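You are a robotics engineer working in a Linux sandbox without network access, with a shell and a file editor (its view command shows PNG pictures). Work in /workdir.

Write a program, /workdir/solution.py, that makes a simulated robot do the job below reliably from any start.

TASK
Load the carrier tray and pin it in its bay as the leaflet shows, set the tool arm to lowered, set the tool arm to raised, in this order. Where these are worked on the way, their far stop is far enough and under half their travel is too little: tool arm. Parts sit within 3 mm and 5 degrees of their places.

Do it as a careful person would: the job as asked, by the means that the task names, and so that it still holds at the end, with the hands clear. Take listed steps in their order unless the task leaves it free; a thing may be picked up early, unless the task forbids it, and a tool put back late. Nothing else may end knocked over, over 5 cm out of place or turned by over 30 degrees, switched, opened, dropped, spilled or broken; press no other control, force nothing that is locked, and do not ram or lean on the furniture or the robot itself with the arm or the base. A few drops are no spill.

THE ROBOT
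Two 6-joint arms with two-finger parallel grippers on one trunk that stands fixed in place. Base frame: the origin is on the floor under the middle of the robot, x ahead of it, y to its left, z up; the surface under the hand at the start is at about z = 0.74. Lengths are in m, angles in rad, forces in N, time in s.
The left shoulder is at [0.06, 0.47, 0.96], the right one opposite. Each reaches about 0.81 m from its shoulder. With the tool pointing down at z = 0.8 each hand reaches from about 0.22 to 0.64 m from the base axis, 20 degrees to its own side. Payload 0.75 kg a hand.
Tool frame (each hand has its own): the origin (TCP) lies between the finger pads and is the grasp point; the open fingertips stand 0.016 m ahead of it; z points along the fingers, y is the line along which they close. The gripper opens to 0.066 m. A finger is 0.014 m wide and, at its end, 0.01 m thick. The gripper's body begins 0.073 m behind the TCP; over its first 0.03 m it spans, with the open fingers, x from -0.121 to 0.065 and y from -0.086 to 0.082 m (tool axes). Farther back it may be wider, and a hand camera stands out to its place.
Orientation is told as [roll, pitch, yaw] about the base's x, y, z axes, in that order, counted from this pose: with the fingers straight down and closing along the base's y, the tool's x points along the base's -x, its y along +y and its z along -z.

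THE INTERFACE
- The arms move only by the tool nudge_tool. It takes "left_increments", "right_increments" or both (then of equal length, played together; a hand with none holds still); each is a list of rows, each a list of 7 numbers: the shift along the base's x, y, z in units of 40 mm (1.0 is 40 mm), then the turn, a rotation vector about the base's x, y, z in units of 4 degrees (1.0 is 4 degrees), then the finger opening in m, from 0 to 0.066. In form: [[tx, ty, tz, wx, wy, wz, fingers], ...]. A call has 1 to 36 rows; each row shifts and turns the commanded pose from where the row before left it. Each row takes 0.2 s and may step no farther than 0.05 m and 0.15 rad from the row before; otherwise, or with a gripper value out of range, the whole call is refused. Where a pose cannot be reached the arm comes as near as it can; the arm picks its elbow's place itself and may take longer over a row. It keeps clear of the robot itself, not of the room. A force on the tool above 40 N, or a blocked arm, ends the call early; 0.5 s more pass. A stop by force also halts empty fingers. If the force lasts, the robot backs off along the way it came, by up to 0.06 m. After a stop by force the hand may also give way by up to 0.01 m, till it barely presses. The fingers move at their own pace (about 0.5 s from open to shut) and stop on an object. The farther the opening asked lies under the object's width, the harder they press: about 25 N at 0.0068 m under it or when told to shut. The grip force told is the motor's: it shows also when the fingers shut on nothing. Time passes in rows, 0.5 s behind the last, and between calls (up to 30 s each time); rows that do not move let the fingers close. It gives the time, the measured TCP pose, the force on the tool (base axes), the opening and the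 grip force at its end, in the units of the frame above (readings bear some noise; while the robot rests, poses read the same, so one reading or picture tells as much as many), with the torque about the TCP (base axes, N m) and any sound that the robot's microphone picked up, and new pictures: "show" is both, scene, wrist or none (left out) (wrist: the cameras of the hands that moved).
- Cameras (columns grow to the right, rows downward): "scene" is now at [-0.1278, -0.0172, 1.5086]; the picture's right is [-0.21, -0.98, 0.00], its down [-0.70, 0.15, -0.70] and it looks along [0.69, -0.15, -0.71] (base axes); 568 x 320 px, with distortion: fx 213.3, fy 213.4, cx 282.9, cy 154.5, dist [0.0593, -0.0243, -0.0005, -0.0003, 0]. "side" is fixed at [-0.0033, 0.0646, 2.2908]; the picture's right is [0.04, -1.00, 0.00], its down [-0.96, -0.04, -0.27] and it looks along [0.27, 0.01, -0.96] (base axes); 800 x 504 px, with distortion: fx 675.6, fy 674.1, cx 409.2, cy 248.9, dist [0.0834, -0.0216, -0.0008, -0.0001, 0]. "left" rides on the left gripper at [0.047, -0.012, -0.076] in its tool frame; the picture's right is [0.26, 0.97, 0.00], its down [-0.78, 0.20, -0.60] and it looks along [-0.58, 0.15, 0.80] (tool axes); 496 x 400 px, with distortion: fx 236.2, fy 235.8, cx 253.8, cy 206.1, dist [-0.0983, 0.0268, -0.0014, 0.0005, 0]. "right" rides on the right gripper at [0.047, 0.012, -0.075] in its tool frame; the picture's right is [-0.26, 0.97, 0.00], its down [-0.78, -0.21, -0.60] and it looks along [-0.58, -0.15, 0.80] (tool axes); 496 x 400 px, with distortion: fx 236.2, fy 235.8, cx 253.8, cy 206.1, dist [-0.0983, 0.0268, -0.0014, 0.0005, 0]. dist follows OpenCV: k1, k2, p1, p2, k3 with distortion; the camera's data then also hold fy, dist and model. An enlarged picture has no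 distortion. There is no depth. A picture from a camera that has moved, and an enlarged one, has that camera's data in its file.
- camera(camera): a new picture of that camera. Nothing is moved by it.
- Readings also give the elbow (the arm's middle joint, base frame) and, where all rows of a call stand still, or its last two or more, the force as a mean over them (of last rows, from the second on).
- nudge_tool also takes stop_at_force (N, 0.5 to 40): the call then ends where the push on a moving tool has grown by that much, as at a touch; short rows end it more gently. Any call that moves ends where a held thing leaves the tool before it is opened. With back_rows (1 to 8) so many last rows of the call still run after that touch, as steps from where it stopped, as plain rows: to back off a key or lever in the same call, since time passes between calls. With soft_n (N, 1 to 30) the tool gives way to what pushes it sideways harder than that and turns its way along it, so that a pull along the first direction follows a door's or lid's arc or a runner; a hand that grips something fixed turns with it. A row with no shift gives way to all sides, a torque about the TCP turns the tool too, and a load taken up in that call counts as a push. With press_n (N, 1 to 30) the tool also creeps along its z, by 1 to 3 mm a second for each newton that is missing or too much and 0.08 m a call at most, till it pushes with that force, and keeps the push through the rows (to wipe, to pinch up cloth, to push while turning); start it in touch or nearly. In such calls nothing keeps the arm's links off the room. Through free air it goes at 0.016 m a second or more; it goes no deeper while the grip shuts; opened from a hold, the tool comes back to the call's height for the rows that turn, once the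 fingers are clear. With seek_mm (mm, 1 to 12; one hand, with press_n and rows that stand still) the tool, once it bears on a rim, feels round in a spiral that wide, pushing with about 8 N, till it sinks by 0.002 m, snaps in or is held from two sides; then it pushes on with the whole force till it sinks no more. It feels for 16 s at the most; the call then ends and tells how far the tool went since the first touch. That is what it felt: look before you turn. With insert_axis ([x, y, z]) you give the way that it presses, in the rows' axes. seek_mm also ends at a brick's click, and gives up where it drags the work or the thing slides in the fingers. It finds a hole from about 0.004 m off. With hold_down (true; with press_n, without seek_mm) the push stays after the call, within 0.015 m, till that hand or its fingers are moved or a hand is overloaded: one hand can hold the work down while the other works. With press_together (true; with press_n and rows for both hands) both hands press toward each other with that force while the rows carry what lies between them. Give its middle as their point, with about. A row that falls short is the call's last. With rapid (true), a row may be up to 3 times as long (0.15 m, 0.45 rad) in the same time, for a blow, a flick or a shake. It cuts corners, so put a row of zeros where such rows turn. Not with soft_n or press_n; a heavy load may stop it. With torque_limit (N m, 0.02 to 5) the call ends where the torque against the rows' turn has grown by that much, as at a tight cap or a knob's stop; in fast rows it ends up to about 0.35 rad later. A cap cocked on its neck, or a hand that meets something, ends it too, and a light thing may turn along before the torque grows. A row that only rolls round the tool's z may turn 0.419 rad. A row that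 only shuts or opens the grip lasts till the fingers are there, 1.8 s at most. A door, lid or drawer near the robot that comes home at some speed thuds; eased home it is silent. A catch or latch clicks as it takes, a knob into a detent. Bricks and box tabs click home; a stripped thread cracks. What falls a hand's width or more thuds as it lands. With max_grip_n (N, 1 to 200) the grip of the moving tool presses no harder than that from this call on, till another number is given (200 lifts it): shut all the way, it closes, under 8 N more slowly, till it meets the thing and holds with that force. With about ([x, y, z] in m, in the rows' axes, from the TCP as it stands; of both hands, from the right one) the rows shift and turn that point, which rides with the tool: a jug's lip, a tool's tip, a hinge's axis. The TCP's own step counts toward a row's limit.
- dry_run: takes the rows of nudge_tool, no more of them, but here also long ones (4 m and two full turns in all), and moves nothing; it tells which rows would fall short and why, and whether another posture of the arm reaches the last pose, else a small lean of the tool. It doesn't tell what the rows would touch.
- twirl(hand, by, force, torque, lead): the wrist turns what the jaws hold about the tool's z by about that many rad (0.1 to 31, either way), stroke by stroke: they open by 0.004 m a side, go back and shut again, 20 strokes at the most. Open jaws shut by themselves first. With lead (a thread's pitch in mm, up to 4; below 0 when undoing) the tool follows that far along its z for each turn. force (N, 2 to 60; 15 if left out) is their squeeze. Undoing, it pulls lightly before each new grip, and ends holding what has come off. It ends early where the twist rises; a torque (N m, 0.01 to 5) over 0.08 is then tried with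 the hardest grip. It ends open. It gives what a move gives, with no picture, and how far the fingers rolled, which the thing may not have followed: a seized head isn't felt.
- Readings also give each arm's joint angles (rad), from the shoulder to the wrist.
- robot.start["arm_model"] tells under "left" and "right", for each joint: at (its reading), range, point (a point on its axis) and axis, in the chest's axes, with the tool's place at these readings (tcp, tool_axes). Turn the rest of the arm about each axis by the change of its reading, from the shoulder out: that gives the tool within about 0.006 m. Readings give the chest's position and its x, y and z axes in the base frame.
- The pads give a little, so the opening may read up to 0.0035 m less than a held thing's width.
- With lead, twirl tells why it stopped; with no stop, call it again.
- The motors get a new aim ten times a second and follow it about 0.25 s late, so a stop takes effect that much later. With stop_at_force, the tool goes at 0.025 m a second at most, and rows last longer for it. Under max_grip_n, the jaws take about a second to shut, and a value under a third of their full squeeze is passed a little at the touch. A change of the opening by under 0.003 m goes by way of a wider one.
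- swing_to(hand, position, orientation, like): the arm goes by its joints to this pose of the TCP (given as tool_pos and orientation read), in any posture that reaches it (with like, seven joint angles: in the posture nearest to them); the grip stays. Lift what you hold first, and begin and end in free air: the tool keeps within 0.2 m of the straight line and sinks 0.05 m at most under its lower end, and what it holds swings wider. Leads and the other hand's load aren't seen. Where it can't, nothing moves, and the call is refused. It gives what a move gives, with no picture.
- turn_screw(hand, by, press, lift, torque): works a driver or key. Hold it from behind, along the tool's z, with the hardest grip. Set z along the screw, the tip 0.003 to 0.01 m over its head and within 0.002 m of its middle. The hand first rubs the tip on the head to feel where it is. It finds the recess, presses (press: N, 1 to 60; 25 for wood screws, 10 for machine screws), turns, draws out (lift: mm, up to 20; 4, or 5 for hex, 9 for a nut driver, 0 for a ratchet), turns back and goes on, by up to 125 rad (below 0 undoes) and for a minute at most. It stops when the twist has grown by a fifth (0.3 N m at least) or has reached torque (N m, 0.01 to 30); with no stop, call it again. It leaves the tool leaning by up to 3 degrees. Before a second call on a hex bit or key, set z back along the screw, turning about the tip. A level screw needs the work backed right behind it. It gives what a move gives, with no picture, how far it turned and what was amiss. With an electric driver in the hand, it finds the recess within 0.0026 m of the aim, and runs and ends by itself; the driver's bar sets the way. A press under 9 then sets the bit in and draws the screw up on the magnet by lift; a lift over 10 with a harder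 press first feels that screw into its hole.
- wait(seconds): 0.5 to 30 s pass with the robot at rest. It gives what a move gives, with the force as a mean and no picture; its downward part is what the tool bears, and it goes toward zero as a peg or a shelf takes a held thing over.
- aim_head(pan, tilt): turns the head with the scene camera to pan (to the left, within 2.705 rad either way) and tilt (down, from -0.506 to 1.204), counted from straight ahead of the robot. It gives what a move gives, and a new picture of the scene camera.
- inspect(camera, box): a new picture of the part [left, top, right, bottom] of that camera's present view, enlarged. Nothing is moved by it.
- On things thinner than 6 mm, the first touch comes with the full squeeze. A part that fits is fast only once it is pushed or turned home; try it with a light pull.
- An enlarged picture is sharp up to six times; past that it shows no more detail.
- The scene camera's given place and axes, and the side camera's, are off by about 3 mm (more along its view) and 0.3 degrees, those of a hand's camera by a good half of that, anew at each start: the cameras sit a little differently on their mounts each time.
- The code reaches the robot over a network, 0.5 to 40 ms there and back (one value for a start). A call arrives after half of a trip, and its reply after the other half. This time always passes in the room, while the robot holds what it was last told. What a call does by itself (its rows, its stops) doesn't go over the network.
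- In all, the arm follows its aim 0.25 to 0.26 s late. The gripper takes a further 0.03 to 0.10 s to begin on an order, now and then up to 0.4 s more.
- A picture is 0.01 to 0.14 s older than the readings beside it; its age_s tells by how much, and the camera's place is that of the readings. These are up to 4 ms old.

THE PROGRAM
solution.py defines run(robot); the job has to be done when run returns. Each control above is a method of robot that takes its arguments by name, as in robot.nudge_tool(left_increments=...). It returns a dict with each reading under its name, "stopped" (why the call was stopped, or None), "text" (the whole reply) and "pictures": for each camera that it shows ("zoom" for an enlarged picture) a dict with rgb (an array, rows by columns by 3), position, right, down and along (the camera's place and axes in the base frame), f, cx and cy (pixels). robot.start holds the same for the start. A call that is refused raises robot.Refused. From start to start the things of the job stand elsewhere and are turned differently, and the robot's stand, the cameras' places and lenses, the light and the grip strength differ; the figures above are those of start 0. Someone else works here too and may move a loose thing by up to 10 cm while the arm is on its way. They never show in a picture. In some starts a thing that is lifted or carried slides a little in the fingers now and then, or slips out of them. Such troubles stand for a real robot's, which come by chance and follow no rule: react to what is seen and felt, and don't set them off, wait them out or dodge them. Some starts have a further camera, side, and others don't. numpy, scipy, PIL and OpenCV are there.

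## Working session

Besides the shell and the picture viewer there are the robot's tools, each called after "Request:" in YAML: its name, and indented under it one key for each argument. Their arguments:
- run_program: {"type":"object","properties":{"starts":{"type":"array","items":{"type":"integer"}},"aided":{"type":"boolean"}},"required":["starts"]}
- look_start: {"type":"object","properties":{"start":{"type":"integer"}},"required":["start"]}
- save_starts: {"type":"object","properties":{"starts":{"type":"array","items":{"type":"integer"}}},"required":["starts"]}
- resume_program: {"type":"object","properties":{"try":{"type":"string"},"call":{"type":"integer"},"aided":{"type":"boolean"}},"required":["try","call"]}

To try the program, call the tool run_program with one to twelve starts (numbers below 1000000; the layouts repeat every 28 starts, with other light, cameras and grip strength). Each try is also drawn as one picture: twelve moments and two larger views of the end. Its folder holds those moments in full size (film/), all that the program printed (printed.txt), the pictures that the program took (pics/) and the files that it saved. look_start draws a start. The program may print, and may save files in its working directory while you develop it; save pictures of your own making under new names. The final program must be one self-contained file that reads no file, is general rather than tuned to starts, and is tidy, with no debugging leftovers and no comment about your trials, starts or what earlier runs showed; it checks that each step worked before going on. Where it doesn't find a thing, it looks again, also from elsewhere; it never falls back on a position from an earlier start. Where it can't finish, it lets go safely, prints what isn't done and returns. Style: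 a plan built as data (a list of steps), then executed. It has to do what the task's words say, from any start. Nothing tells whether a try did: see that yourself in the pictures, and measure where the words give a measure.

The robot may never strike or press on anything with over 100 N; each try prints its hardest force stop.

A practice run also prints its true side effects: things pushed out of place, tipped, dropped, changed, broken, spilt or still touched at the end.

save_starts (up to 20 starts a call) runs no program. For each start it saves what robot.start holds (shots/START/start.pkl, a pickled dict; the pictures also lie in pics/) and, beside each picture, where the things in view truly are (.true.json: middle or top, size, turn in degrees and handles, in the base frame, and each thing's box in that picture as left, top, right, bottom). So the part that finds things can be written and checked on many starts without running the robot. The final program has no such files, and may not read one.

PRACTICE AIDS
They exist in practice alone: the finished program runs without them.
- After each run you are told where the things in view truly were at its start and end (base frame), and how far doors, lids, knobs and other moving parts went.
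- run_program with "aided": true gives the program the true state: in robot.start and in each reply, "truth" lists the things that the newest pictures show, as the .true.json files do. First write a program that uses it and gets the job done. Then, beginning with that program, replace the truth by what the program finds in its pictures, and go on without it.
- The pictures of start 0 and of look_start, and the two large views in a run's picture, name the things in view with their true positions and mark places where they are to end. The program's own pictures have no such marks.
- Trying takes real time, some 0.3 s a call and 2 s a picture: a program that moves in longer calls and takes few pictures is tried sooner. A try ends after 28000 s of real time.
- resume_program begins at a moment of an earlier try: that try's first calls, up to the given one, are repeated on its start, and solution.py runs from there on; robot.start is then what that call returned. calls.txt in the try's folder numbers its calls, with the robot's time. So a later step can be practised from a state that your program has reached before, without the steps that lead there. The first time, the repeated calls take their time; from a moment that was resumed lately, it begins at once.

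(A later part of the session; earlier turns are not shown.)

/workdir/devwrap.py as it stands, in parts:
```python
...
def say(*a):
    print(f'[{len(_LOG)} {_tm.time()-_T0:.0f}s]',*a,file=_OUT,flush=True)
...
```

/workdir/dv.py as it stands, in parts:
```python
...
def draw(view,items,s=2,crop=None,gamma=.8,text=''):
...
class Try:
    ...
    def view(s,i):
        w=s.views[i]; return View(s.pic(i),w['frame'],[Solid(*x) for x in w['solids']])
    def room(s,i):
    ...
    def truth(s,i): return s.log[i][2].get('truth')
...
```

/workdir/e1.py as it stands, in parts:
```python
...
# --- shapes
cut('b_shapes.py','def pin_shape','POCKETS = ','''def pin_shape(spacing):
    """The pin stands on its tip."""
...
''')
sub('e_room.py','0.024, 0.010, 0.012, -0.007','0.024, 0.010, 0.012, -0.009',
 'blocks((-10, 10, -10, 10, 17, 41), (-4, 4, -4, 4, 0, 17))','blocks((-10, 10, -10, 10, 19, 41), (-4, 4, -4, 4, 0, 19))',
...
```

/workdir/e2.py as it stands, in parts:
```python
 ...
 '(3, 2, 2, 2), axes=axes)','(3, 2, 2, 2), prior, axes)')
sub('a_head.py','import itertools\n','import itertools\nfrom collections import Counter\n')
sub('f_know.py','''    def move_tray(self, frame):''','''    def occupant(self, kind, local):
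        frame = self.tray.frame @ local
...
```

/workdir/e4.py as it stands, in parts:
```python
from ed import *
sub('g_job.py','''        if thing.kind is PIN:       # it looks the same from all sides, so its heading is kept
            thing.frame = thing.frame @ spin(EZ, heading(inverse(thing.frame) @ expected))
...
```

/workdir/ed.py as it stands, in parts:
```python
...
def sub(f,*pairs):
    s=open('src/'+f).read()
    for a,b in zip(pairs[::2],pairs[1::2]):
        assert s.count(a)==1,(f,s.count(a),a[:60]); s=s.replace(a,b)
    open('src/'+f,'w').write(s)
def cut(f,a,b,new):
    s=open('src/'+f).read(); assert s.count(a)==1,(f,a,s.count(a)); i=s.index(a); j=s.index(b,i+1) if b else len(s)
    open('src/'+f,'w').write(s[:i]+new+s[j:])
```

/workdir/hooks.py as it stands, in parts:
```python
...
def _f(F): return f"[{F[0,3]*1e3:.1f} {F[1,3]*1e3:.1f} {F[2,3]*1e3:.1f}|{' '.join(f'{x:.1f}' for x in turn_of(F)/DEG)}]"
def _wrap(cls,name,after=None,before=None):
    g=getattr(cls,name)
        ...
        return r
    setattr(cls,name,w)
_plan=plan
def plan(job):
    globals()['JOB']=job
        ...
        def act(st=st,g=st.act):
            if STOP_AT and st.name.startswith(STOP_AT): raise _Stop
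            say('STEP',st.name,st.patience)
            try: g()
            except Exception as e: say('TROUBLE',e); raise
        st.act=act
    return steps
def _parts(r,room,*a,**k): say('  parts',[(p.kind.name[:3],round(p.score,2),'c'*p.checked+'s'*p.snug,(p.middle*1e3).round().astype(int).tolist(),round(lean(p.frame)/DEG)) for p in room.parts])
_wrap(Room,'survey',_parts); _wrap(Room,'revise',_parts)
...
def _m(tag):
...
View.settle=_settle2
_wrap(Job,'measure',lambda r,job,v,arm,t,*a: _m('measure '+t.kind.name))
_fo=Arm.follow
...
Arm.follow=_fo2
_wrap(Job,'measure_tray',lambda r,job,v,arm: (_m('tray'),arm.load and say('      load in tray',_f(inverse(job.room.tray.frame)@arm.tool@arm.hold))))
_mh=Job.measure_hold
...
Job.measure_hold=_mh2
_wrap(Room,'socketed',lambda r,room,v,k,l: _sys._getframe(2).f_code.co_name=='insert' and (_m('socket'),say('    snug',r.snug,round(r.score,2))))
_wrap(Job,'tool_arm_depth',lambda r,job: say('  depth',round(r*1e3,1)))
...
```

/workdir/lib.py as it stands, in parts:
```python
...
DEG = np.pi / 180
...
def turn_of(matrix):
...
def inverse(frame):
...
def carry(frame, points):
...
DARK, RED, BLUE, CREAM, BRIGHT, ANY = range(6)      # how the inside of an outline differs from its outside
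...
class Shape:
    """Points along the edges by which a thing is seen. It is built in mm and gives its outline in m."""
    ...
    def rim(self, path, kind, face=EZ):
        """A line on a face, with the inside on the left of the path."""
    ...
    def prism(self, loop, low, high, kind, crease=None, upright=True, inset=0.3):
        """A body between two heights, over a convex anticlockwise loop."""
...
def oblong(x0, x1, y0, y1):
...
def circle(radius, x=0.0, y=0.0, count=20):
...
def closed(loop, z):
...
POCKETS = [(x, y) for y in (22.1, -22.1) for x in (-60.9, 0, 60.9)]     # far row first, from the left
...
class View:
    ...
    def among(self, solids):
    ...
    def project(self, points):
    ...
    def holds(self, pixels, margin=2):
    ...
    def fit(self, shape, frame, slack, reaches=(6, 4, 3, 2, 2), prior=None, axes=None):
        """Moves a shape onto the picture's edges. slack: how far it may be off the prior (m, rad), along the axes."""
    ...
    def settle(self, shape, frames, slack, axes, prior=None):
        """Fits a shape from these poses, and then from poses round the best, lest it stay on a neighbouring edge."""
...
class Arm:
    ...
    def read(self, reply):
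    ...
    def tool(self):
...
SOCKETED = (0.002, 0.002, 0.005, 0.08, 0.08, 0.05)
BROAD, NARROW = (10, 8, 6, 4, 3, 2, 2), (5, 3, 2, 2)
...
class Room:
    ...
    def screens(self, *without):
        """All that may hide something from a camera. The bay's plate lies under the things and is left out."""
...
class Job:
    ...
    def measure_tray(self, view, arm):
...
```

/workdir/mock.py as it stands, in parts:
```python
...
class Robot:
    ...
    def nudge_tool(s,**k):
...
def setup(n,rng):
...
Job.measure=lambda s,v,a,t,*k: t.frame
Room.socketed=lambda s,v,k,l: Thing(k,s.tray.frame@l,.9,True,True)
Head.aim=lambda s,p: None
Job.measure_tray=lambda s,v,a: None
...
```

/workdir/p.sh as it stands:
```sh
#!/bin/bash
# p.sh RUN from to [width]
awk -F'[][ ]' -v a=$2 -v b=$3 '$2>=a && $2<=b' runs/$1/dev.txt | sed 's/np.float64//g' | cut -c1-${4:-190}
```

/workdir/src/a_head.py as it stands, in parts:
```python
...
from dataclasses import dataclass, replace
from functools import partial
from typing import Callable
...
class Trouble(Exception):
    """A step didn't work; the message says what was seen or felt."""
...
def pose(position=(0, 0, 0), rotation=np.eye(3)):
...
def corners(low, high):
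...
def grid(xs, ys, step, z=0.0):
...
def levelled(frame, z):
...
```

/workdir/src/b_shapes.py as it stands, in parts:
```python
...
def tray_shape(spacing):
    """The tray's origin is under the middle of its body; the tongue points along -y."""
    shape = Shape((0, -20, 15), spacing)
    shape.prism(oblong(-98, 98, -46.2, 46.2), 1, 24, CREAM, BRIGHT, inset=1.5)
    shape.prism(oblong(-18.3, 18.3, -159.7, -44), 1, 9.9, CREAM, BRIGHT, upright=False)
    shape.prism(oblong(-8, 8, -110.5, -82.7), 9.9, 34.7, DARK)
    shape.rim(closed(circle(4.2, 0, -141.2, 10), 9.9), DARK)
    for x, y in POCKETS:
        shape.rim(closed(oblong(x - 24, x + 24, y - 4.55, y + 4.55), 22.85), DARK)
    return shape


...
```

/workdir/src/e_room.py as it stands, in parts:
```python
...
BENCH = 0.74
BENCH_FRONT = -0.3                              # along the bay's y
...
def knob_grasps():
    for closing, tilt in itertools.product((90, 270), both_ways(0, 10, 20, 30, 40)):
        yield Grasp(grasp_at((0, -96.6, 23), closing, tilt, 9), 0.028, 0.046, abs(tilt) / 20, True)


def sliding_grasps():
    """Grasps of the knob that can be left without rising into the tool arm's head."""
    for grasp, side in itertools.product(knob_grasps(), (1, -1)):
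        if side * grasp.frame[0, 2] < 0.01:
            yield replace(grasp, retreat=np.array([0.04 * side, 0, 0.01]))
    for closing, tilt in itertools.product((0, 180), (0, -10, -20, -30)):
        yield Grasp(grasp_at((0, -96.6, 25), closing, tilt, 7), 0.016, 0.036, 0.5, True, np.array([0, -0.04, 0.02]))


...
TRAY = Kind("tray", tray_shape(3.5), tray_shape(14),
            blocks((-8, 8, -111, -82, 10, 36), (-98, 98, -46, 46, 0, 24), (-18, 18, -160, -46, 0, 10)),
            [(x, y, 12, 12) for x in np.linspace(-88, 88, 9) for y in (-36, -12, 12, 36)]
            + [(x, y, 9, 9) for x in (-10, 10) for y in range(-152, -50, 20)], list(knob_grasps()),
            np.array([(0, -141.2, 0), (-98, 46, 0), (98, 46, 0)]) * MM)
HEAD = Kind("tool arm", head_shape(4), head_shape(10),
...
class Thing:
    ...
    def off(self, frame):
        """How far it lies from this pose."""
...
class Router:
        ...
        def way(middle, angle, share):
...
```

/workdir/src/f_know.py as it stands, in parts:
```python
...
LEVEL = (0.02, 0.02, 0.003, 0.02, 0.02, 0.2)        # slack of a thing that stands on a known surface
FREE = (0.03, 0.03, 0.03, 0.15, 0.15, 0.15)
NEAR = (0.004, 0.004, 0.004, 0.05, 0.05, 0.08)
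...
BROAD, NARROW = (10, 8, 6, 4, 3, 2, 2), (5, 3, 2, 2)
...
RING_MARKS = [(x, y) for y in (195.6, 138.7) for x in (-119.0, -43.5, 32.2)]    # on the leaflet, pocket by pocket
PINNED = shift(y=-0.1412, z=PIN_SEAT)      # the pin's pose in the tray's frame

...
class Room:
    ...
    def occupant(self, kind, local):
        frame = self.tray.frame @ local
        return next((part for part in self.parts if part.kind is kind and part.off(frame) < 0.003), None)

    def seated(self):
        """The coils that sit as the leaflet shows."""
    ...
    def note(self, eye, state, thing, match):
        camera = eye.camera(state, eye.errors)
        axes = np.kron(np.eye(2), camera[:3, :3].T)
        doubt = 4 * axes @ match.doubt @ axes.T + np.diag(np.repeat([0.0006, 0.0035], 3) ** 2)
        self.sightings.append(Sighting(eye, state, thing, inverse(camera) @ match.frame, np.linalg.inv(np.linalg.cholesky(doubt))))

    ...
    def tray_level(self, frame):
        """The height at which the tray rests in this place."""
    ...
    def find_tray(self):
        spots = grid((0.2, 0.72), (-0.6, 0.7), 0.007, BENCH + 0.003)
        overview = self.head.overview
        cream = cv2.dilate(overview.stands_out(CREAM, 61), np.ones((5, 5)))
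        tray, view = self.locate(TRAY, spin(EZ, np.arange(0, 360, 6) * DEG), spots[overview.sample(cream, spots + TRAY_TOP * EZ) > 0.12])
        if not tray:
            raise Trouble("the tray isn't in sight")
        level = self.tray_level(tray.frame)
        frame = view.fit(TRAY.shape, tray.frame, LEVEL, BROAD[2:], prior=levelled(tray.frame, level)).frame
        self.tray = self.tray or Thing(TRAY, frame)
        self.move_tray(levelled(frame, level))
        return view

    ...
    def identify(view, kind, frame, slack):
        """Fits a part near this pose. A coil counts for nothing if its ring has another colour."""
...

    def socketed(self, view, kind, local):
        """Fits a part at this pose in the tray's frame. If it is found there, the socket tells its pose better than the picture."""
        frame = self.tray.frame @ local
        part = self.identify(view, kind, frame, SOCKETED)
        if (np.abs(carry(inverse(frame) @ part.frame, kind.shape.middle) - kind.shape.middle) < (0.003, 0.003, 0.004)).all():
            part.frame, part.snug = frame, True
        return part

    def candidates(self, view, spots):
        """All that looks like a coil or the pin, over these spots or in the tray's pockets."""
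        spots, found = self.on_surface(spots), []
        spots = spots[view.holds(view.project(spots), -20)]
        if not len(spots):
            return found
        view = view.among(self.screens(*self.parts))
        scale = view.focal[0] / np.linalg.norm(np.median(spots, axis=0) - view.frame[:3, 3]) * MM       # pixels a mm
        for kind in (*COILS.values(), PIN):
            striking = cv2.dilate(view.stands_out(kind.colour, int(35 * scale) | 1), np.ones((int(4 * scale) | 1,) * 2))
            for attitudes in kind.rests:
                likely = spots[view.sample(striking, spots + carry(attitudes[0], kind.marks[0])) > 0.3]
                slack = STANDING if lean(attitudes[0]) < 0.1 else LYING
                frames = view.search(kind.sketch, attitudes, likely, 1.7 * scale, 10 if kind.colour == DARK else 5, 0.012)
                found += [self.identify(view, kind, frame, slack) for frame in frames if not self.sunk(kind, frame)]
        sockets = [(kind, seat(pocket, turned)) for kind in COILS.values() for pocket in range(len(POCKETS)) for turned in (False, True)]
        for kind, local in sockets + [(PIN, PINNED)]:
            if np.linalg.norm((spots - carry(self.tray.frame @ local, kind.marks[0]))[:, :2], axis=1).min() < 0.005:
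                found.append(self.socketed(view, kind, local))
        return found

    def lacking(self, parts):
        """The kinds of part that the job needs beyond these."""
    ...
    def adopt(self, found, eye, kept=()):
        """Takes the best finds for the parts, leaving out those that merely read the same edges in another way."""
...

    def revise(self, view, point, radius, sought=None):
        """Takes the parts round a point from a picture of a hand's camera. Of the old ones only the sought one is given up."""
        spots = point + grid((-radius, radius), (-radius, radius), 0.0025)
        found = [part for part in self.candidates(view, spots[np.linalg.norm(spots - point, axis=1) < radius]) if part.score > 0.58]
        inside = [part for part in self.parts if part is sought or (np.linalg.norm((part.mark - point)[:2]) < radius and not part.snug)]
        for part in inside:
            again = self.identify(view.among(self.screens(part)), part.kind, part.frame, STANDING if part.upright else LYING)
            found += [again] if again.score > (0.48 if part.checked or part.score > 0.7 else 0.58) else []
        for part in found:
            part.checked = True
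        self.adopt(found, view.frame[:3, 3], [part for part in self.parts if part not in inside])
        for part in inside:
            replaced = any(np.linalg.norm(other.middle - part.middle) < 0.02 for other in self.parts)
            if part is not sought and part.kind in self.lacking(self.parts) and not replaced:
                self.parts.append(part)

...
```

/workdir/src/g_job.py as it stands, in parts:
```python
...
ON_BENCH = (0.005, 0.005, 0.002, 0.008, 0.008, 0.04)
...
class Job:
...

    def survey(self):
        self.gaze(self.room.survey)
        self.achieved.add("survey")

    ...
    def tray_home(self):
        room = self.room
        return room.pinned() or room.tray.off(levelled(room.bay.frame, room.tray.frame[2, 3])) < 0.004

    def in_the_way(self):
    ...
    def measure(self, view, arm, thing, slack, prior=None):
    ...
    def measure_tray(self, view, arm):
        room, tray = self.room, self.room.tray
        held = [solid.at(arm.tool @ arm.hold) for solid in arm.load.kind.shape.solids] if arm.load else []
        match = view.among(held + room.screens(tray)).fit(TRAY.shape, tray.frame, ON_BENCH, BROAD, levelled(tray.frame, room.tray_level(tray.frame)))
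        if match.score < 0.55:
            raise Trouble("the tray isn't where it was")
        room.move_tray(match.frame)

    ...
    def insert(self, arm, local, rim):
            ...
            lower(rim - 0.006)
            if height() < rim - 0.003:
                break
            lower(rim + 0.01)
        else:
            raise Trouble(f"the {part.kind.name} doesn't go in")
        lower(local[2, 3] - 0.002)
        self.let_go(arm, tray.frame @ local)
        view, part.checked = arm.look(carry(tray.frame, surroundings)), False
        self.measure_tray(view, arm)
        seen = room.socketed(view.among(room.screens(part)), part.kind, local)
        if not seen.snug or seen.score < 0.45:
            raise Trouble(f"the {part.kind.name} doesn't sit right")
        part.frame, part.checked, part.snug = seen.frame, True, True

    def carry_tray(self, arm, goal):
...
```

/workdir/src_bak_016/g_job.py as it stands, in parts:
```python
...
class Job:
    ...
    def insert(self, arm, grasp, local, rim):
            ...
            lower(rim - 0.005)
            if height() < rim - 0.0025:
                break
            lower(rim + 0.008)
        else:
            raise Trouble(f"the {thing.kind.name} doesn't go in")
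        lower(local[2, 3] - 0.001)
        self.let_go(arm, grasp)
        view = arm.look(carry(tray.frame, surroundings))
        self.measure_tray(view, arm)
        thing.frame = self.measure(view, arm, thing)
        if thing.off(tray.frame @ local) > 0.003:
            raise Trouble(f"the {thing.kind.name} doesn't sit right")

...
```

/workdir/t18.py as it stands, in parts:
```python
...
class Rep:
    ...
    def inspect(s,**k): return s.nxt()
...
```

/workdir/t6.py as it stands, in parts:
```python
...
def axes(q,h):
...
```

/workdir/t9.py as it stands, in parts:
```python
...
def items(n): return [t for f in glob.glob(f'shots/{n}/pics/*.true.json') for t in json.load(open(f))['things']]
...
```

View /workdir/pics/m.png

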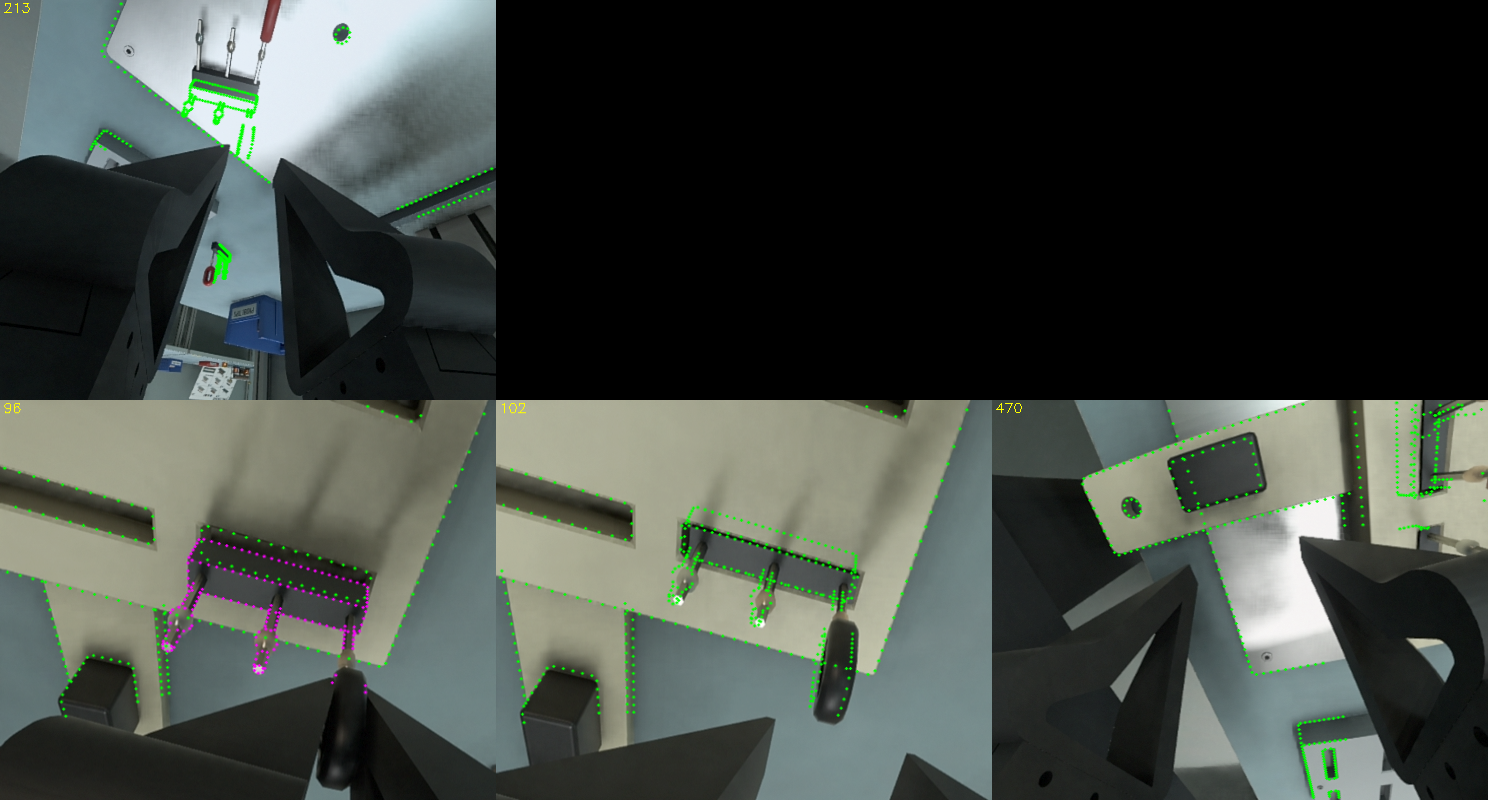

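```bash
cd /workdir; sed -n 204,213p runs/017_start5/calls.txt | cut -c1-120; cat > t43.py <<'EOF'
from dv import *
T=Try('017_start5')
calls=[(T.log[i][0],T.log[i][1]) for i in range(206,211)]
for c in calls: print(c[0],{k:len(v) for k,v in c[1].items()})
open('solution.py','w').write('''
CALLS=%r
def run(robot):
    def look(tag):
        r=robot.inspect(camera="right",box=[130,40,390,250])
        print(tag,r["right_tool_pos"],r["right_wrist_force"],r["right_finger_gap"],[(t["centre"],t.get("tilt"),t.get("yaw")) for t in r.get("truth",[]) if t["name"]=="sample coil" and abs(t["centre"][0]-.33)<.04 and abs(t["centre"][1]+.07)<.05])
    look("start")
    for k,(n,a) in enumerate(CALLS[:3]):
        if k==2:
            rows=a["right_increments"]
            for j in range(0,len(rows),2): robot.nudge_tool(right_increments=rows[j:j+2]); look("retreat %%d"%%j)
        else: getattr(robot,n)(**a); look(k)
'''%(calls,))
EOF
python3 t43.py
```

```text
204 586.6 s nudge_tool
205 588.3 s nudge_tool
206 589.2 s nudge_tool
207 590.6 s nudge_tool
208 593.0 s nudge_tool
209 602.6 s nudge_tool
210 604.7 s nudge_tool
211 613.3 s nudge_tool
212 615.7 s nudge_tool
213 615.7 s camera
nudge_tool {'right_increments': 2}
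nudge_tool {'right_increments': 3}
nudge_tool {'right_increments': 9}
nudge_tool {'right_increments': 36}
nudge_tool {'right_increments': 8}
```

Request:
resume_program:
  try: "017_start5"
  call: 205
  aided: true

```text
start 5: the program crashed; ended at 588 s after 1 calls; force stops 0; side effects: ta coil5 is still touched; picture: runs/018_start5/film.png
truly, at the start (base frame, m): carrier tray middle [0.454, 0.314, 0.758], turned -78.0 degrees; sample coil middle [0.491, -0.278, 0.773], turned 157.0 degrees; sample coil middle [0.344, -0.146, 0.773], turned -116.0 degrees; sample coil middle [0.43, 0.046, 0.783], turned -168.0 degrees; sample coil middle [0.333, 0.02, 0.783], turned -173.0 degrees; sample coil middle [0.412, -0.051, 0.783], turned 123.0 degrees; sample coil middle [0.46, -0.176, 0.773], turned -43.0 degrees; index pin middle [0.387, 0.163, 0.76], turned 41.0 degrees; tool arm middle [0.505, -0.021, 0.981], slid to 0.0 (shut 0.0, open 0.08)
truly, at the end (base frame, m): carrier tray middle [0.454, 0.313, 0.758], turned -78.0 degrees; sample coil middle [0.491, -0.278, 0.773], turned 157.0 degrees; sample coil middle [0.519, 0.263, 0.788], turned -78.0 degrees; sample coil middle [0.477, 0.38, 0.785], turned -78.0 degrees; sample coil middle [0.547, 0.27, 0.786], turned -78.0 degrees; sample coil middle [0.339, -0.078, 0.784], turned 31.0 degrees; sample coil middle [0.532, 0.329, 0.785], turned -79.0 degrees; index pin middle [0.387, 0.163, 0.76], turned 41.0 degrees; tool arm middle [0.505, -0.021, 0.981], slid to 0.0 (shut 0.0, open 0.08)
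truly, parts that move: tool arm slides from 0 (shut) to 80 (open) mm: 0 at the start, 0 to 0 on the way, 0 at the end
Traceback (most recent call last):
  File "solution.py", line 7, in run
    look("start")
    ~~~~^^^^^^^^^
  File "solution.py", line 6, in look
    print(tag,r["right_tool_pos"],r["right_wrist_force"],r["right_finger_gap"],[(t["centre"],t.get("tilt"),t.get("yaw")) for t in r.get("truth",[]) if t["name"]=="sample coil" and abs(t["centre"][0]-.33)<.04 and abs(t["centre"][1]+.07)<.05])
              ~^^^^^^^^^^^^^^^^^^
KeyError: 'right_tool_pos'
```

```bash
cd /workdir; sed -i 's/print(tag,r\["right_tool_pos"\],r\["right_wrist_force"\],r\["right_finger_gap"\],/print(tag,/' t43.py; python3 t43.py >/dev/null
```

```text
(no output)
```

Request:
resume_program:
  try: "017_start5"
  call: 205
  aided: true

```text
start 5: the program ran to its end; ended at 595 s after 15 calls; force stops 0; side effects: none; picture: runs/019_start5/film.png
truly, at the start (base frame, m): carrier tray middle [0.454, 0.314, 0.758], turned -78.0 degrees; sample coil middle [0.491, -0.278, 0.773], turned 157.0 degrees; sample coil middle [0.344, -0.146, 0.773], turned -116.0 degrees; sample coil middle [0.43, 0.046, 0.783], turned -168.0 degrees; sample coil middle [0.333, 0.02, 0.783], turned -173.0 degrees; sample coil middle [0.412, -0.051, 0.783], turned 123.0 degrees; sample coil middle [0.46, -0.176, 0.773], turned -43.0 degrees; index pin middle [0.387, 0.163, 0.76], turned 41.0 degrees; tool arm middle [0.505, -0.021, 0.981], slid to 0.0 (shut 0.0, open 0.08)
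truly, at the end (base frame, m): carrier tray middle [0.454, 0.313, 0.758], turned -78.0 degrees; sample coil middle [0.491, -0.278, 0.773], turned 157.0 degrees; sample coil middle [0.519, 0.263, 0.788], turned -78.0 degrees; sample coil middle [0.477, 0.38, 0.785], turned -78.0 degrees; sample coil middle [0.547, 0.27, 0.786], turned -78.0 degrees; sample coil middle [0.338, -0.076, 0.783], turned 31.0 degrees; sample coil middle [0.532, 0.329, 0.785], turned -79.0 degrees; index pin middle [0.387, 0.163, 0.76], turned 41.0 degrees; tool arm middle [0.505, -0.021, 0.981], slid to 0.0 (shut 0.0, open 0.08)
truly, parts that move: tool arm slides from 0 (shut) to 80 (open) mm: 0 at the start, 0 to 0 on the way, 0 at the end; sixth feeler slides from 0 (shut) to 7 (open) mm: -0 at the start, -0 to -0 on the way, -0 at the end
start [([0.339, -0.078, 0.784], 1, 31.0)]
0 [([0.339, -0.077, 0.785], 1, 31.0)]
1 [([0.338, -0.076, 0.783], 0, 31.0)]
retreat 0 [([0.338, -0.076, 0.783], 0, 31.0)]
retreat 2 [([0.338, -0.076, 0.783], 0, 31.0)]
retreat 4 [([0.338, -0.076, 0.783], 0, 31.0)]
retreat 6 [([0.338, -0.076, 0.783], 0, 31.0)]
retreat 8 [([0.338, -0.076, 0.783], 0, 31.0)]
```

```bash
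cd /workdir; ls runs/019_start5/pics | head -20; python3 -c "
import cv2,glob,numpy as np
f=sorted(glob.glob('runs/019_start5/pics/*zoom*.png'))[:4]
ims=[cv2.imread(x) for x in f]; ims=[(255*(i/255.)**.7).astype(np.uint8) for i in ims]
cv2.imwrite('pics/m.png',np.hstack(ims[:3]))"; python3 - <<'EOF'
from dv import *
T=Try('017_start5')
for i in range(200,214):
    n,k,r=T.log[i]
    if 'right_tool_pos' in r: print(i,n,np.array(r['right_tool_pos'])*1e3,r['right_wrist_force'],r['right_finger_gap'],np.array(r['left_tool_pos'])*1e3)
    for t in r.get('truth') or []:
        if t['name']=='sample coil' and abs(t['centre'][0]-.33)<.04 and abs(t['centre'][1]+.07)<.05: print('    ',i,t['centre'],t['tilt'],t['yaw'])
EOF
```

```text
246_zoom.json
246_zoom.png
248_zoom.json
248_zoom.png
250_zoom.json
250_zoom.png
252_zoom.json
252_zoom.png
254_zoom.json
254_zoom.png
256_zoom.json
256_zoom.png
258_zoom.json
258_zoom.png
260_zoom.json
260_zoom.png
200 nudge_tool [395.5 -29.  827.5] [-0.4, -0.9, -5.4] 0.0058 [ 216.7  616.4 1121.4]
202 nudge_tool [352.4 -62.4 825.8] [1.8, 2.6, 2.8] 0.0058 [ 216.5  616.2 1121.6]
     202 [0.337, -0.078, 0.803] 2 30.0
     203 [0.337, -0.078, 0.803] 2 30.0
204 nudge_tool [353.3 -62.5 813.1] [1.8, 3.0, 2.9] 0.0058 [ 216.5  616.2 1121.6]
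     204 [0.339, -0.078, 0.79] 1 30.0
205 nudge_tool [353.8 -62.3 806.4] [-0.3, 1.8, 6.7] 0.0058 [ 216.4  616.1 1121.7]
     205 [0.339, -0.078, 0.784] 1 31.0
206 nudge_tool [353.8 -62.2 806.5] [3.3, 6.7, -1.2] 0.0058 [ 216.4  616.1 1121.7]
     206 [0.339, -0.078, 0.784] 1 31.0
207 nudge_tool [353.8 -62.  806.5] [3.0, 6.1, 0.6] 0.0214 [ 216.4  616.1 1121.7]
     207 [0.319, -0.05, 0.757] 84 32.0
208 nudge_tool [338.8 -38.5 852.9] [-5.0, -8.6, 0.8] 0.0214 [ 216.3  616.3 1121.9]
     208 [0.319, -0.05, 0.757] 84 32.0
209 nudge_tool [ 295.4 -597.7 1098.8] [7.8, -3.2, 3.6] 0.0214 [ 216.2  616.2 1122. ]
     209 [0.319, -0.05, 0.757] 84 32.0
210 nudge_tool [ 219.8 -620.1 1121.2] [6.0, -4.3, 4.8] 0.0214 [ 216.2  616.1 1122.1]
     210 [0.319, -0.05, 0.757] 84 32.0
211 nudge_tool [ 217.9 -619.5 1121. ] [2.9, -3.0, 1.0] 0.0214 [352.5  31.5 912.2]
     211 [0.319, -0.05, 0.757] 84 32.0
212 nudge_tool [ 217.7 -619.4 1121.1] [3.2, -1.2, 1.1] 0.0214 [351.3 -48.  856.6]
     212 [0.319, -0.05, 0.757] 84 32.0
     213 [0.319, -0.05, 0.757] 84 32.0
```

View /workdir/pics/m.png

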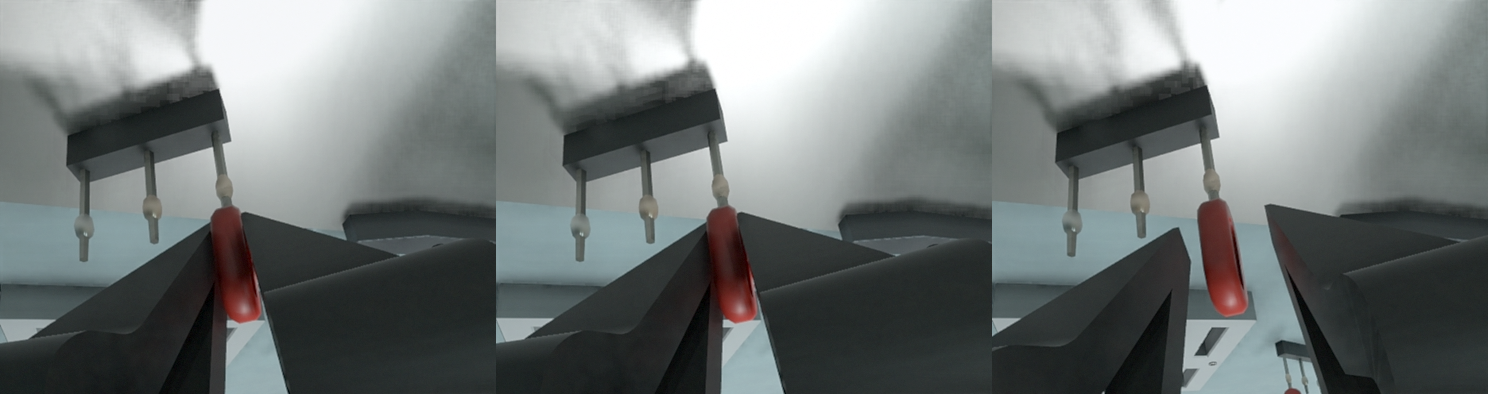

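```bash
cd /workdir; ./p.sh 017_start7 330 339 140 | grep -v "parts \[" | tail -9; cat > t44.py <<'EOF'
from dv import *
T=Try('017_start7'); ims=[]
for i,kind in ((102,DARK),(338,RED)):
    v=T.view(i); R=T.room(i); J=Job(T); J.room=R; J.measure_tray(v,R.arms[0]); p=R.parts[-1]; w=v.among(R.screens(p))
    ims.append(draw(w,[(p.kind.shape,p.frame)],3,50,.6))
    m=w.settle(p.kind.shape,[p.frame],SOCKETED,R.arms[0].grip_axes); D=inverse(p.frame)@m.frame; print(m.score,D[:3,3]*1e3,turn_of(D)/DEG)
    m2=w.fit(p.kind.shape,p.frame,SOCKETED,BROAD); D=inverse(p.frame)@m2.frame; print(m2.score,D[:3,3]*1e3,turn_of(D)/DEG)
    ims.append(draw(w,[(p.kind.shape,m.frame)],3,50,.6))
    print([ (t['centre'],t['tilt']) for t in T.truth(i) if t['name']=='sample coil'])
H=max(i.shape[0] for i in ims); cv2.imwrite('pics/m.png',cv2.resize(np.hstack([np.pad(i,((0,H-i.shape[0]),(0,0),(0,0))) for i in ims]),None,fx=.6,fy=.6,interpolation=cv2.INTER_AREA))
EOF
python3 t44.py
```

```text
[334 1082s]     go miss [-0.2 -0.1 -0.5] [-0.   0.2 -0. ] F [ 1.5 -1.   2.9]
[335 1084s]     go miss [-0.1  0.1  1.8] [-0.  -0.2  0. ] F [ 0.  -0.3  9.8]
[337 1086s]   grip (0.022, 0.022) gap 22.3
[338 1087s]     go miss [-0.4 -1.5 -0.4] [ 0.4 -0.   0. ] F [-1.5  0.5 -5.7]
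[339 1089s]     tray 0.78 0.41 moved [-0.2 -0.4 0.1|-0.0 -0.2 -0.1]
[339 1089s]     socket 0.37 0.83 moved [0.0 0.4 0.2|1.6 -0.1 -0.4]
[339 1089s]     snug True 0.34
[339 1089s] TROUBLE the red coil doesn't sit right
[339 1089s] STEP survey the bench 6
0.7059342848209945 [1.89 0.54 1.19] [-0.77 -0.87  0.2 ]
0.6493564297806792 [ 1.15  0.98 -0.35] [ 1.01  0.1  -0.03]
[([0.469, 0.006, 0.783], 0), ([0.54, 0.361, 0.785], 0), ([0.457, -0.169, 0.747], 84), ([0.342, -0.164, 0.773], 0), ([0.587, -0.164, 0.773], 0), ([0.386, -0.053, 0.783], 0)]
0.7747993564371173 [-1.33  0.41 -0.56] [ 0.23 -0.15 -0.04]
0.7393153263545407 [-1.07 -1.07 -1.06] [-2.4  -0.57 -0.27]
[([0.484, 0.329, 0.785], 0), ([0.539, 0.361, 0.785], 0), ([0.516, 0.399, 0.785], 0), ([0.432, 0.297, 0.785], 0), ([0.41, 0.336, 0.785], 0), ([0.464, 0.368, 0.785], 0)]
```

View /workdir/pics/m.png

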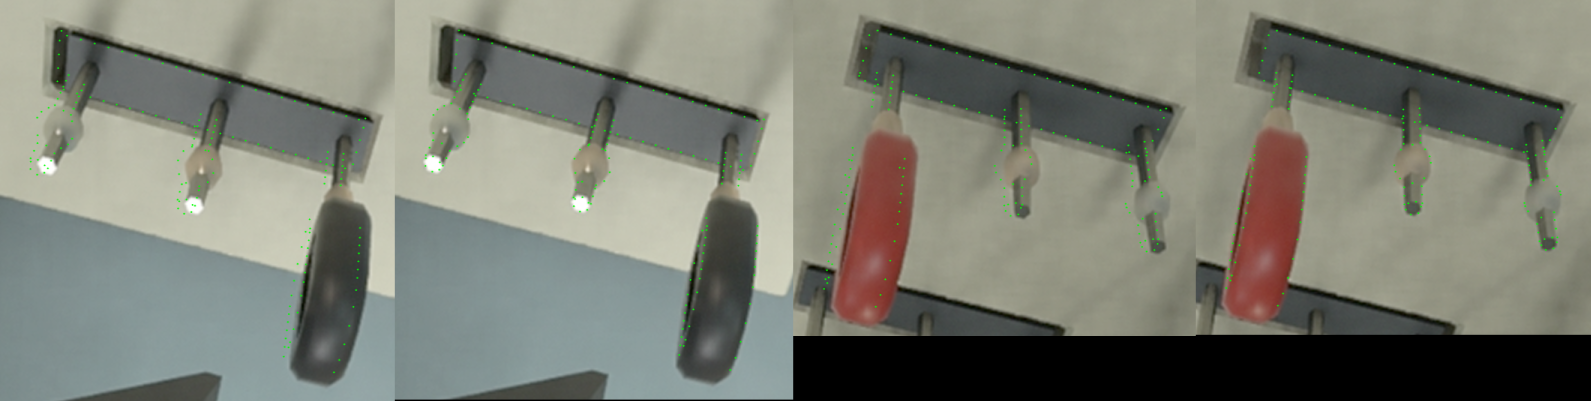

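```bash
cd /workdir; cat > t45.py <<'EOF'
from dv import *
def mk(p,spacing=3.5):
    s=Shape((0,-20,15),spacing)
    def oct(x0,x1,y0,y1,c): return [(x0+c,y0),(x1-c,y0),(x1,y0+c),(x1,y1-c),(x1-c,y1),(x0+c,y1),(x0,y1-c),(x0,y0+c)]
    s.prism(oblong(-p['bx'],p['bx'],-p['by'],p['by']),p['bz0'],p['bz'],CREAM,BRIGHT,inset=1.5)
    s.prism(oblong(-p['tx'],p['tx'],-p['ty'],-44),p['tz0'],p['tz'],CREAM,BRIGHT,upright=False)
    s.prism(oct(-p['kx'],p['kx'],-p['k0'],-p['k1'],p['kc']),p['tz'],p['kz'],DARK)
    s.rim(closed(circle(p['hr'],0,-p['hy'],10),p['tz']),DARK)
    for x,y in POCKETS: s.rim(closed(oblong(x-24,x+24,y-4.55,y+4.55),p['pz']),DARK)
    return s
p=dict(bx=98,by=46.2,bz0=1,bz=24,tx=18.3,ty=159.7,tz0=1,tz=9.9,kx=9,k0=111.6,k1=81.6,kc=1.2,kz=35.5,hr=4.2,hy=141.2,pz=22.85)
V=[]
for d in ('017_start0','017_start1','017_start7','017_start5'):
    T=Try(d); n=0
    for i in sorted(T.views):
        w=T.views[i]
        if w['eye']=='scene' or i<10: continue
        if any(a['load'] for a in w['arms']): continue
        v=T.view(i)
        if v.focal[0]>300: continue
        R=T.room(i)
        if not R.tray: continue
        kn=v.project(carry(R.tray.frame,(0,-.1,.02)))
        if not v.holds(kn,20): continue
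        v=v.among(R.screens(R.tray)); m=v.fit(mk(p),R.tray.frame,(.01,.01,.005,.02,.02,.04),(14,)+BROAD)
        dist=np.linalg.norm(carry(R.tray.frame,(0,-.1,.02))-v.frame[:3,3])
        if m.score>.55 and (dist<.2 or n<4) and not any(np.allclose(x[0].frame,v.frame,atol=.01) for x in V): V.append([v,m.frame]); n+=dist>.2
print(len(V))
def tot(p,upd=False):
    s=mk(p); t=0
    for x in V:
        m=x[0].fit(s,x[1],(.01,.01,.005,.02,.02,.04),(3,2)); t+=m.score
        if upd: x[1]=m.frame
    return t/len(V)
best=tot(p,True); print(best)
for step in (.6,.6,.3,.3):
    for k in p:
        for sg in (1,-1):
            q={**p,k:p[k]+sg*step}
            if q['kc']<.3: continue
            t=tot(q)
            if t>best+1e-4: p,best=q,t; break
    best=tot(p,True); print(round(best,3),{k:round(v,1) for k,v in p.items()},flush=True)
s=mk(p); C=sorted(V,key=lambda x:np.linalg.norm(carry(x[1],(0,-.1,.02))-x[0].frame[:3,3]))
cv2.imwrite('pics/m.png',np.hstack([draw(v,[(s,f)],1) for v,f in C[0:9:3]]))
EOF
timeout 560 python3 t45.py
```

```text
36
0.7571720461690472
0.798 {'bx': 98, 'by': 46.2, 'bz0': 1, 'bz': 24, 'tx': 18.3, 'ty': 160.3, 'tz0': 1.6, 'tz': 9.9, 'kx': 8.4, 'k0': 111.0, 'k1': 82.2, 'kc': 1.2, 'kz': 35.5, 'hr': 4.8, 'hy': 141.8, 'pz': 22.9}
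0.804 {'bx': 98.6, 'by': 46.2, 'bz0': 0.4, 'bz': 24, 'tx': 18.3, 'ty': 160.3, 'tz0': 1.6, 'tz': 9.3, 'kx': 8.4, 'k0': 111.6, 'k1': 82.2, 'kc': 1.2, 'kz': 34.9, 'hr': 4.8, 'hy': 141.8, 'pz': 22.9}
0.811 {'bx': 98.6, 'by': 46.2, 'bz0': 0.7, 'bz': 24, 'tx': 18.0, 'ty': 160.3, 'tz0': 1.3, 'tz': 9.6, 'kx': 8.4, 'k0': 111.6, 'k1': 82.5, 'kc': 0.9, 'kz': 34.9, 'hr': 4.5, 'hy': 141.8, 'pz': 23.2}
0.814 {'bx': 98.3, 'by': 46.2, 'bz0': 1.0, 'bz': 24, 'tx': 18.0, 'ty': 160.0, 'tz0': 1.0, 'tz': 9.6, 'kx': 8.4, 'k0': 111.6, 'k1': 82.5, 'kc': 0.9, 'kz': 34.9, 'hr': 4.5, 'hy': 141.5, 'pz': 22.9}
```

View /workdir/pics/m.png

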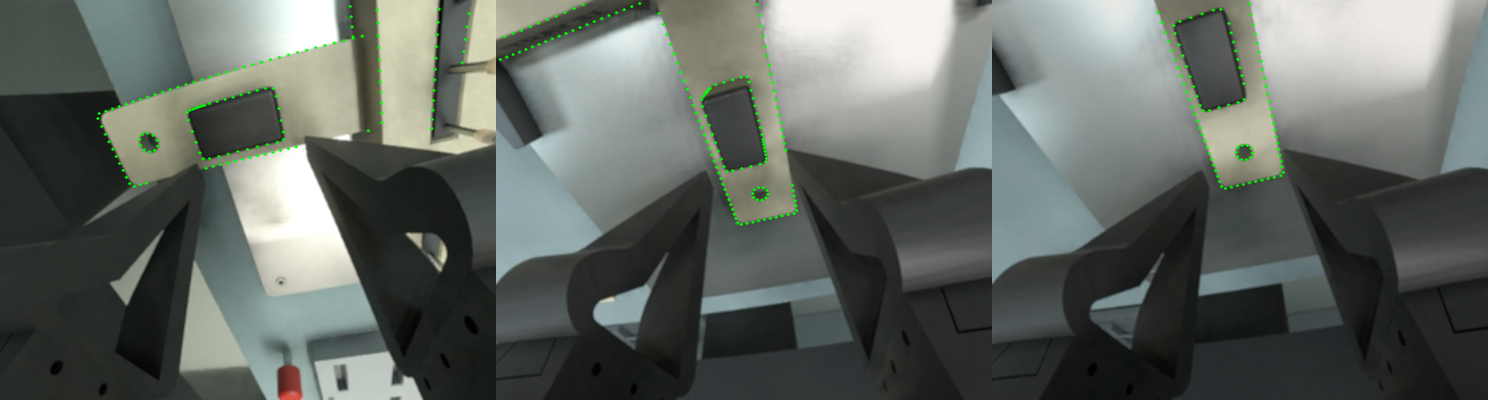

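```bash
cd /workdir; cat > e5.py <<'EOF'
from ed import *
sub('b_shapes.py','oblong(-98, 98, -46.2, 46.2), 1, 24','oblong(-98.3, 98.3, -46.2, 46.2), 1, 24',
 'oblong(-18.3, 18.3, -159.7, -44), 1, 9.9,','oblong(-18, 18, -160, -44), 1, 9.7,',
 'oblong(-8, 8, -110.5, -82.7), 9.9, 34.7, DARK','oblong(-8.3, 8.3, -111.4, -82.6), 9.7, 35, DARK',
 'circle(4.2, 0, -141.2, 10), 9.9)','circle(4.5, 0, -141.6, 12), 9.7)')
sub('e_room.py','(0, -141.2, 0)','(0, -141.6, 0)','0.028, 0.046, abs','0.0295, 0.046, abs','0.016, 0.036, 0.5','0.0175, 0.036, 0.5',
 '(0, -96.6, 23)','(0, -97, 23)','(0, -96.6, 25)','(0, -97, 25)','(-8, 8, -111, -82, 10, 36)','(-9, 9, -112, -82, 10, 36)')
sub('f_know.py','y=-0.1412','y=-0.1416',
'''        level = self.tray_level(tray.frame)
        frame = view.fit(TRAY.shape, tray.frame, LEVEL, BROAD[2:], prior=levelled(tray.frame, level)).frame
''','''        level = self.tray_level(tray.frame)
        frame = view.fit(TRAY.shape, tray.frame, FLAT, BROAD[2:], prior=levelled(tray.frame, level)).frame
''',
'FREE = (0.03','FLAT = (0.02, 0.02, 0.0001, 0.002, 0.002, 0.2)\nFREE = (0.03',
'''        doubt = 4 * axes @ match.doubt @ axes.T + np.diag(np.repeat([0.0006, 0.0035], 3) ** 2)
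''','''        sight = np.r_[carry(inverse(camera) @ match.frame, thing.kind.shape.middle), 0, 0, 0]
        doubt = 4 * axes @ match.doubt @ axes.T + np.diag(np.repeat([0.0006, 0.0035], 3) ** 2) + 0.005 ** 2 * np.outer(sight, sight)
''')
cut('f_know.py','    def socketed','    def candidates','''    def snap(self, part, local):
        """If a part is seen in the socket at this pose in the tray's frame, the socket tells its pose better than the picture."""
        frame, middle = self.tray.frame @ local, part.kind.shape.middle
        part.snug = (np.abs(carry(inverse(frame) @ part.frame, middle) - middle) < (0.0035, 0.0035, 0.004)).all()
        part.frame = frame if part.snug else part.frame
        return part

''')
sub('f_know.py','''            if np.linalg.norm((spots - carry(self.tray.frame @ local, kind.marks[0]))[:, :2], axis=1).min() < 0.005:
                found.append(self.socketed(view, kind, local))
''','''            frame = self.tray.frame @ local
            if np.linalg.norm((spots - carry(frame, kind.marks[0]))[:, :2], axis=1).min() < 0.005:
                found.append(self.snap(self.identify(view, kind, frame, SOCKETED), local))
''')
cut('f_know.py','    def survey','    def revise','''    def unchanged(self, view, part):
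        """Whether a picture leaves it likely that a part is still where it was."""
        match = view.among(self.screens(part)).fit(part.kind.shape, part.frame, NEAR, NARROW)
        return match.seen < 0.25 or (match.score > 0.55 - 0.15 * part.snug and part.off(match.frame) < 0.007)

    def survey(self):
        """Finds the tray and the parts with the scene camera, tile by tile. The arms have to be out of its way."""
        @cache
        def view_of(tile):
            within = spots[tiles == tile]
            return self.head.look(corners(within.min(0) - (0.03, 0.03, 0), within.max(0) + (0.03, 0.03, 0.06)))

        self.find_tray()
        spots = grid((0.18, 0.74), (-0.66, 0.62), 0.0025, BENCH)
        local = carry(inverse(self.bay.frame), spots)
        spots = spots[(local[:, 1] > BENCH_FRONT) & (local[:, 1] < 0.16)]
        tiles = np.floor((spots[:, :2] - spots[:, :2].min(0)) / (0.24, 0.33)) @ (100, 1)
        self.parts = [part for part in self.parts if self.unchanged(view_of(tiles[np.linalg.norm(spots - part.mark, axis=1).argmin()]), part)]
        if self.lacking(self.parts):
            found = [part for tile in np.unique(tiles) for part in self.candidates(view_of(tile), spots[tiles == tile])]
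            self.adopt(found + [part for part in self.parts if part.checked], self.head.told[:3, 3])
        self.surveys += 1

''')
sub('a_head.py','import partial','import cache, partial')
sub('g_job.py','''        seen = room.socketed(view.among(room.screens(part)), part.kind, local)
        if not seen.snug or seen.score < 0.45:
            raise Trouble(f"the {part.kind.name} doesn't sit right")
        part.frame, part.checked, part.snug = seen.frame, True, True
''','''        part.frame = self.measure(view, arm, part, SOCKETED)
        if not room.snap(part, local).snug:
            raise Trouble(f"the {part.kind.name} doesn't sit right")
''','''        view, part.checked = arm.look(carry(tray.frame, surroundings)), False
''','''        view = arm.look(carry(tray.frame, surroundings))
''',
'''        match = view.among(held + room.screens(tray)).fit(TRAY.shape, tray.frame, ON_BENCH, BROAD, levelled(tray.frame, room.tray_level(tray.frame)))
        if match.score < 0.55:
''','''        view, prior = view.among(held + room.screens(tray)), levelled(tray.frame, room.tray_level(tray.frame))
        match = view.fit(TRAY.shape, tray.frame, ON_BENCH, BROAD, prior)
        if match.score < 0.66:
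            rivals = [view.fit(TRAY.shape, pose(aside) @ prior, ON_BENCH, BROAD) for aside in grid((-0.006, 0.007), (-0.006, 0.007), 0.006)]
            match = max(rivals + [replace(match, score=match.score + 0.03)], key=lambda match: match.score)
        if match.score < 0.55:
''','room.tray.frame[2, 3])) < 0.004','room.tray.frame[2, 3])) < 0.005')
EOF
python3 e5.py; ./mk.sh
python3 - <<'EOF'
s=open('/workdir/hooks.py').read()
i=s.index("_wrap(Room,'socketed'"); j=s.index('\n',i); s=s[:i]+s[j+1:]
s=s.replace("            except Exception as e: say('TROUBLE',e); raise","""            except Exception as e:
                say('TROUBLE',e); _TR.append(str(e))
                if _TR.count(str(e))>=3 or len(_TR)>7: print('DEV STOP',e); raise _Stop
                raise""").replace("_plan=plan\n","_plan=plan; _TR=[]\n")
s=s.replace("_wrap(Job,'measure',lambda r,job,v,arm,t,*a: _m('measure '+t.kind.name))","_wrap(Job,'measure',lambda r,job,v,arm,t,*a: _m('measure '+t.kind.name))")
s=s.replace("_wrap(Job,'measure_tray',lambda r,job,v,arm: (_m('tray'),arm.load and say('      load in tray',_f(inverse(job.room.tray.frame)@arm.tool@arm.hold))))",
"""_mt=Job.measure_tray
def _mt2(job,v,arm):
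    f=job.room.tray.frame; _mt(job,v,arm); m=_LAST[0]
    say('    tray',round(m.score,2),round(m.seen,2),'moved',_f(inverse(f)@job.room.tray.frame),*(('load in tray',_f(inverse(job.room.tray.frame)@arm.tool@arm.hold)) if arm.load else ()))
Job.measure_tray=_mt2""")
open('/workdir/hooks.py','w').write(s)
s=open('/workdir/mock.py').read()
s=s.replace("Room.socketed=lambda s,v,k,l: Thing(k,s.tray.frame@l,.9,True,True)\n","")
open('/workdir/mock.py','w').write(s)
EOF
cat > t46.py <<'EOF'
from mock import *
for n in range(28):
    rb,J=setup(n,np.random.default_rng(n)); print(n,[p.kind.name[:3] for p in J.in_the_way()],end='; ')
from dv import *
T=Try('017_start0'); R=T.room(372); R.head.overview=T.view(370); R.head.look=lambda p: T.view(372); R.find_tray(); print(inverse(R.bay.frame)@R.tray.frame)
EOF
timeout 200 python3 t46.py
```

```text
0 ['bla', 'red', 'bla', 'blu', 'red', 'pin']; 1 ['red', 'blu', 'pin']; 2 ['blu', 'blu', 'red', 'pin']; 3 ['bla', 'bla']; 4 ['blu', 'red', 'bla', 'pin']; 5 ['blu', 'red', 'blu', 'bla']; 6 ['bla', 'bla', 'blu', 'red']; 7 ['red', 'bla', 'blu']; 8 ['bla', 'blu', 'blu', 'red', 'pin']; 9 ['red', 'red']; 10 ['red', 'blu', 'bla', 'bla']; 11 ['red', 'blu', 'bla']; 12 ['red', 'bla']; 13 ['bla', 'bla', 'red', 'blu']; 14 ['blu', 'blu', 'bla']; 15 ['bla', 'bla', 'blu', 'pin']; 16 ['blu', 'blu', 'pin']; 17 ['blu', 'bla', 'bla']; 18 ['red', 'blu', 'pin']; 19 ['blu', 'bla', 'bla']; 20 ['bla', 'bla', 'red']; 21 ['blu', 'red', 'bla']; 22 ['red', 'red', 'blu', 'pin']; 23 ['red', 'blu', 'blu', 'pin']; 24 ['red', 'red', 'bla', 'pin']; 25 ['red', 'red', 'bla', 'pin']; 26 ['bla', 'bla', 'blu']; 27 ['red', 'red', 'bla', 'pin']; Traceback (most recent call last):
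  File "/workdir/t46.py", line 5, in <module>
    T=Try('017_start0'); R=T.room(372); R.head.overview=T.view(370); R.head.look=lambda p: T.view(372); R.find_tray(); print(inverse(R.bay.frame)@R.tray.frame)
                                                        ~~~~~~^^^^^
  File "/workdir/dv.py", line 48, in view
    w=s.views[i]; return View(s.pic(i),w['frame'],[Solid(*x) for x in w['solids']])
      ~~~~~~~^^^
KeyError: 370
```

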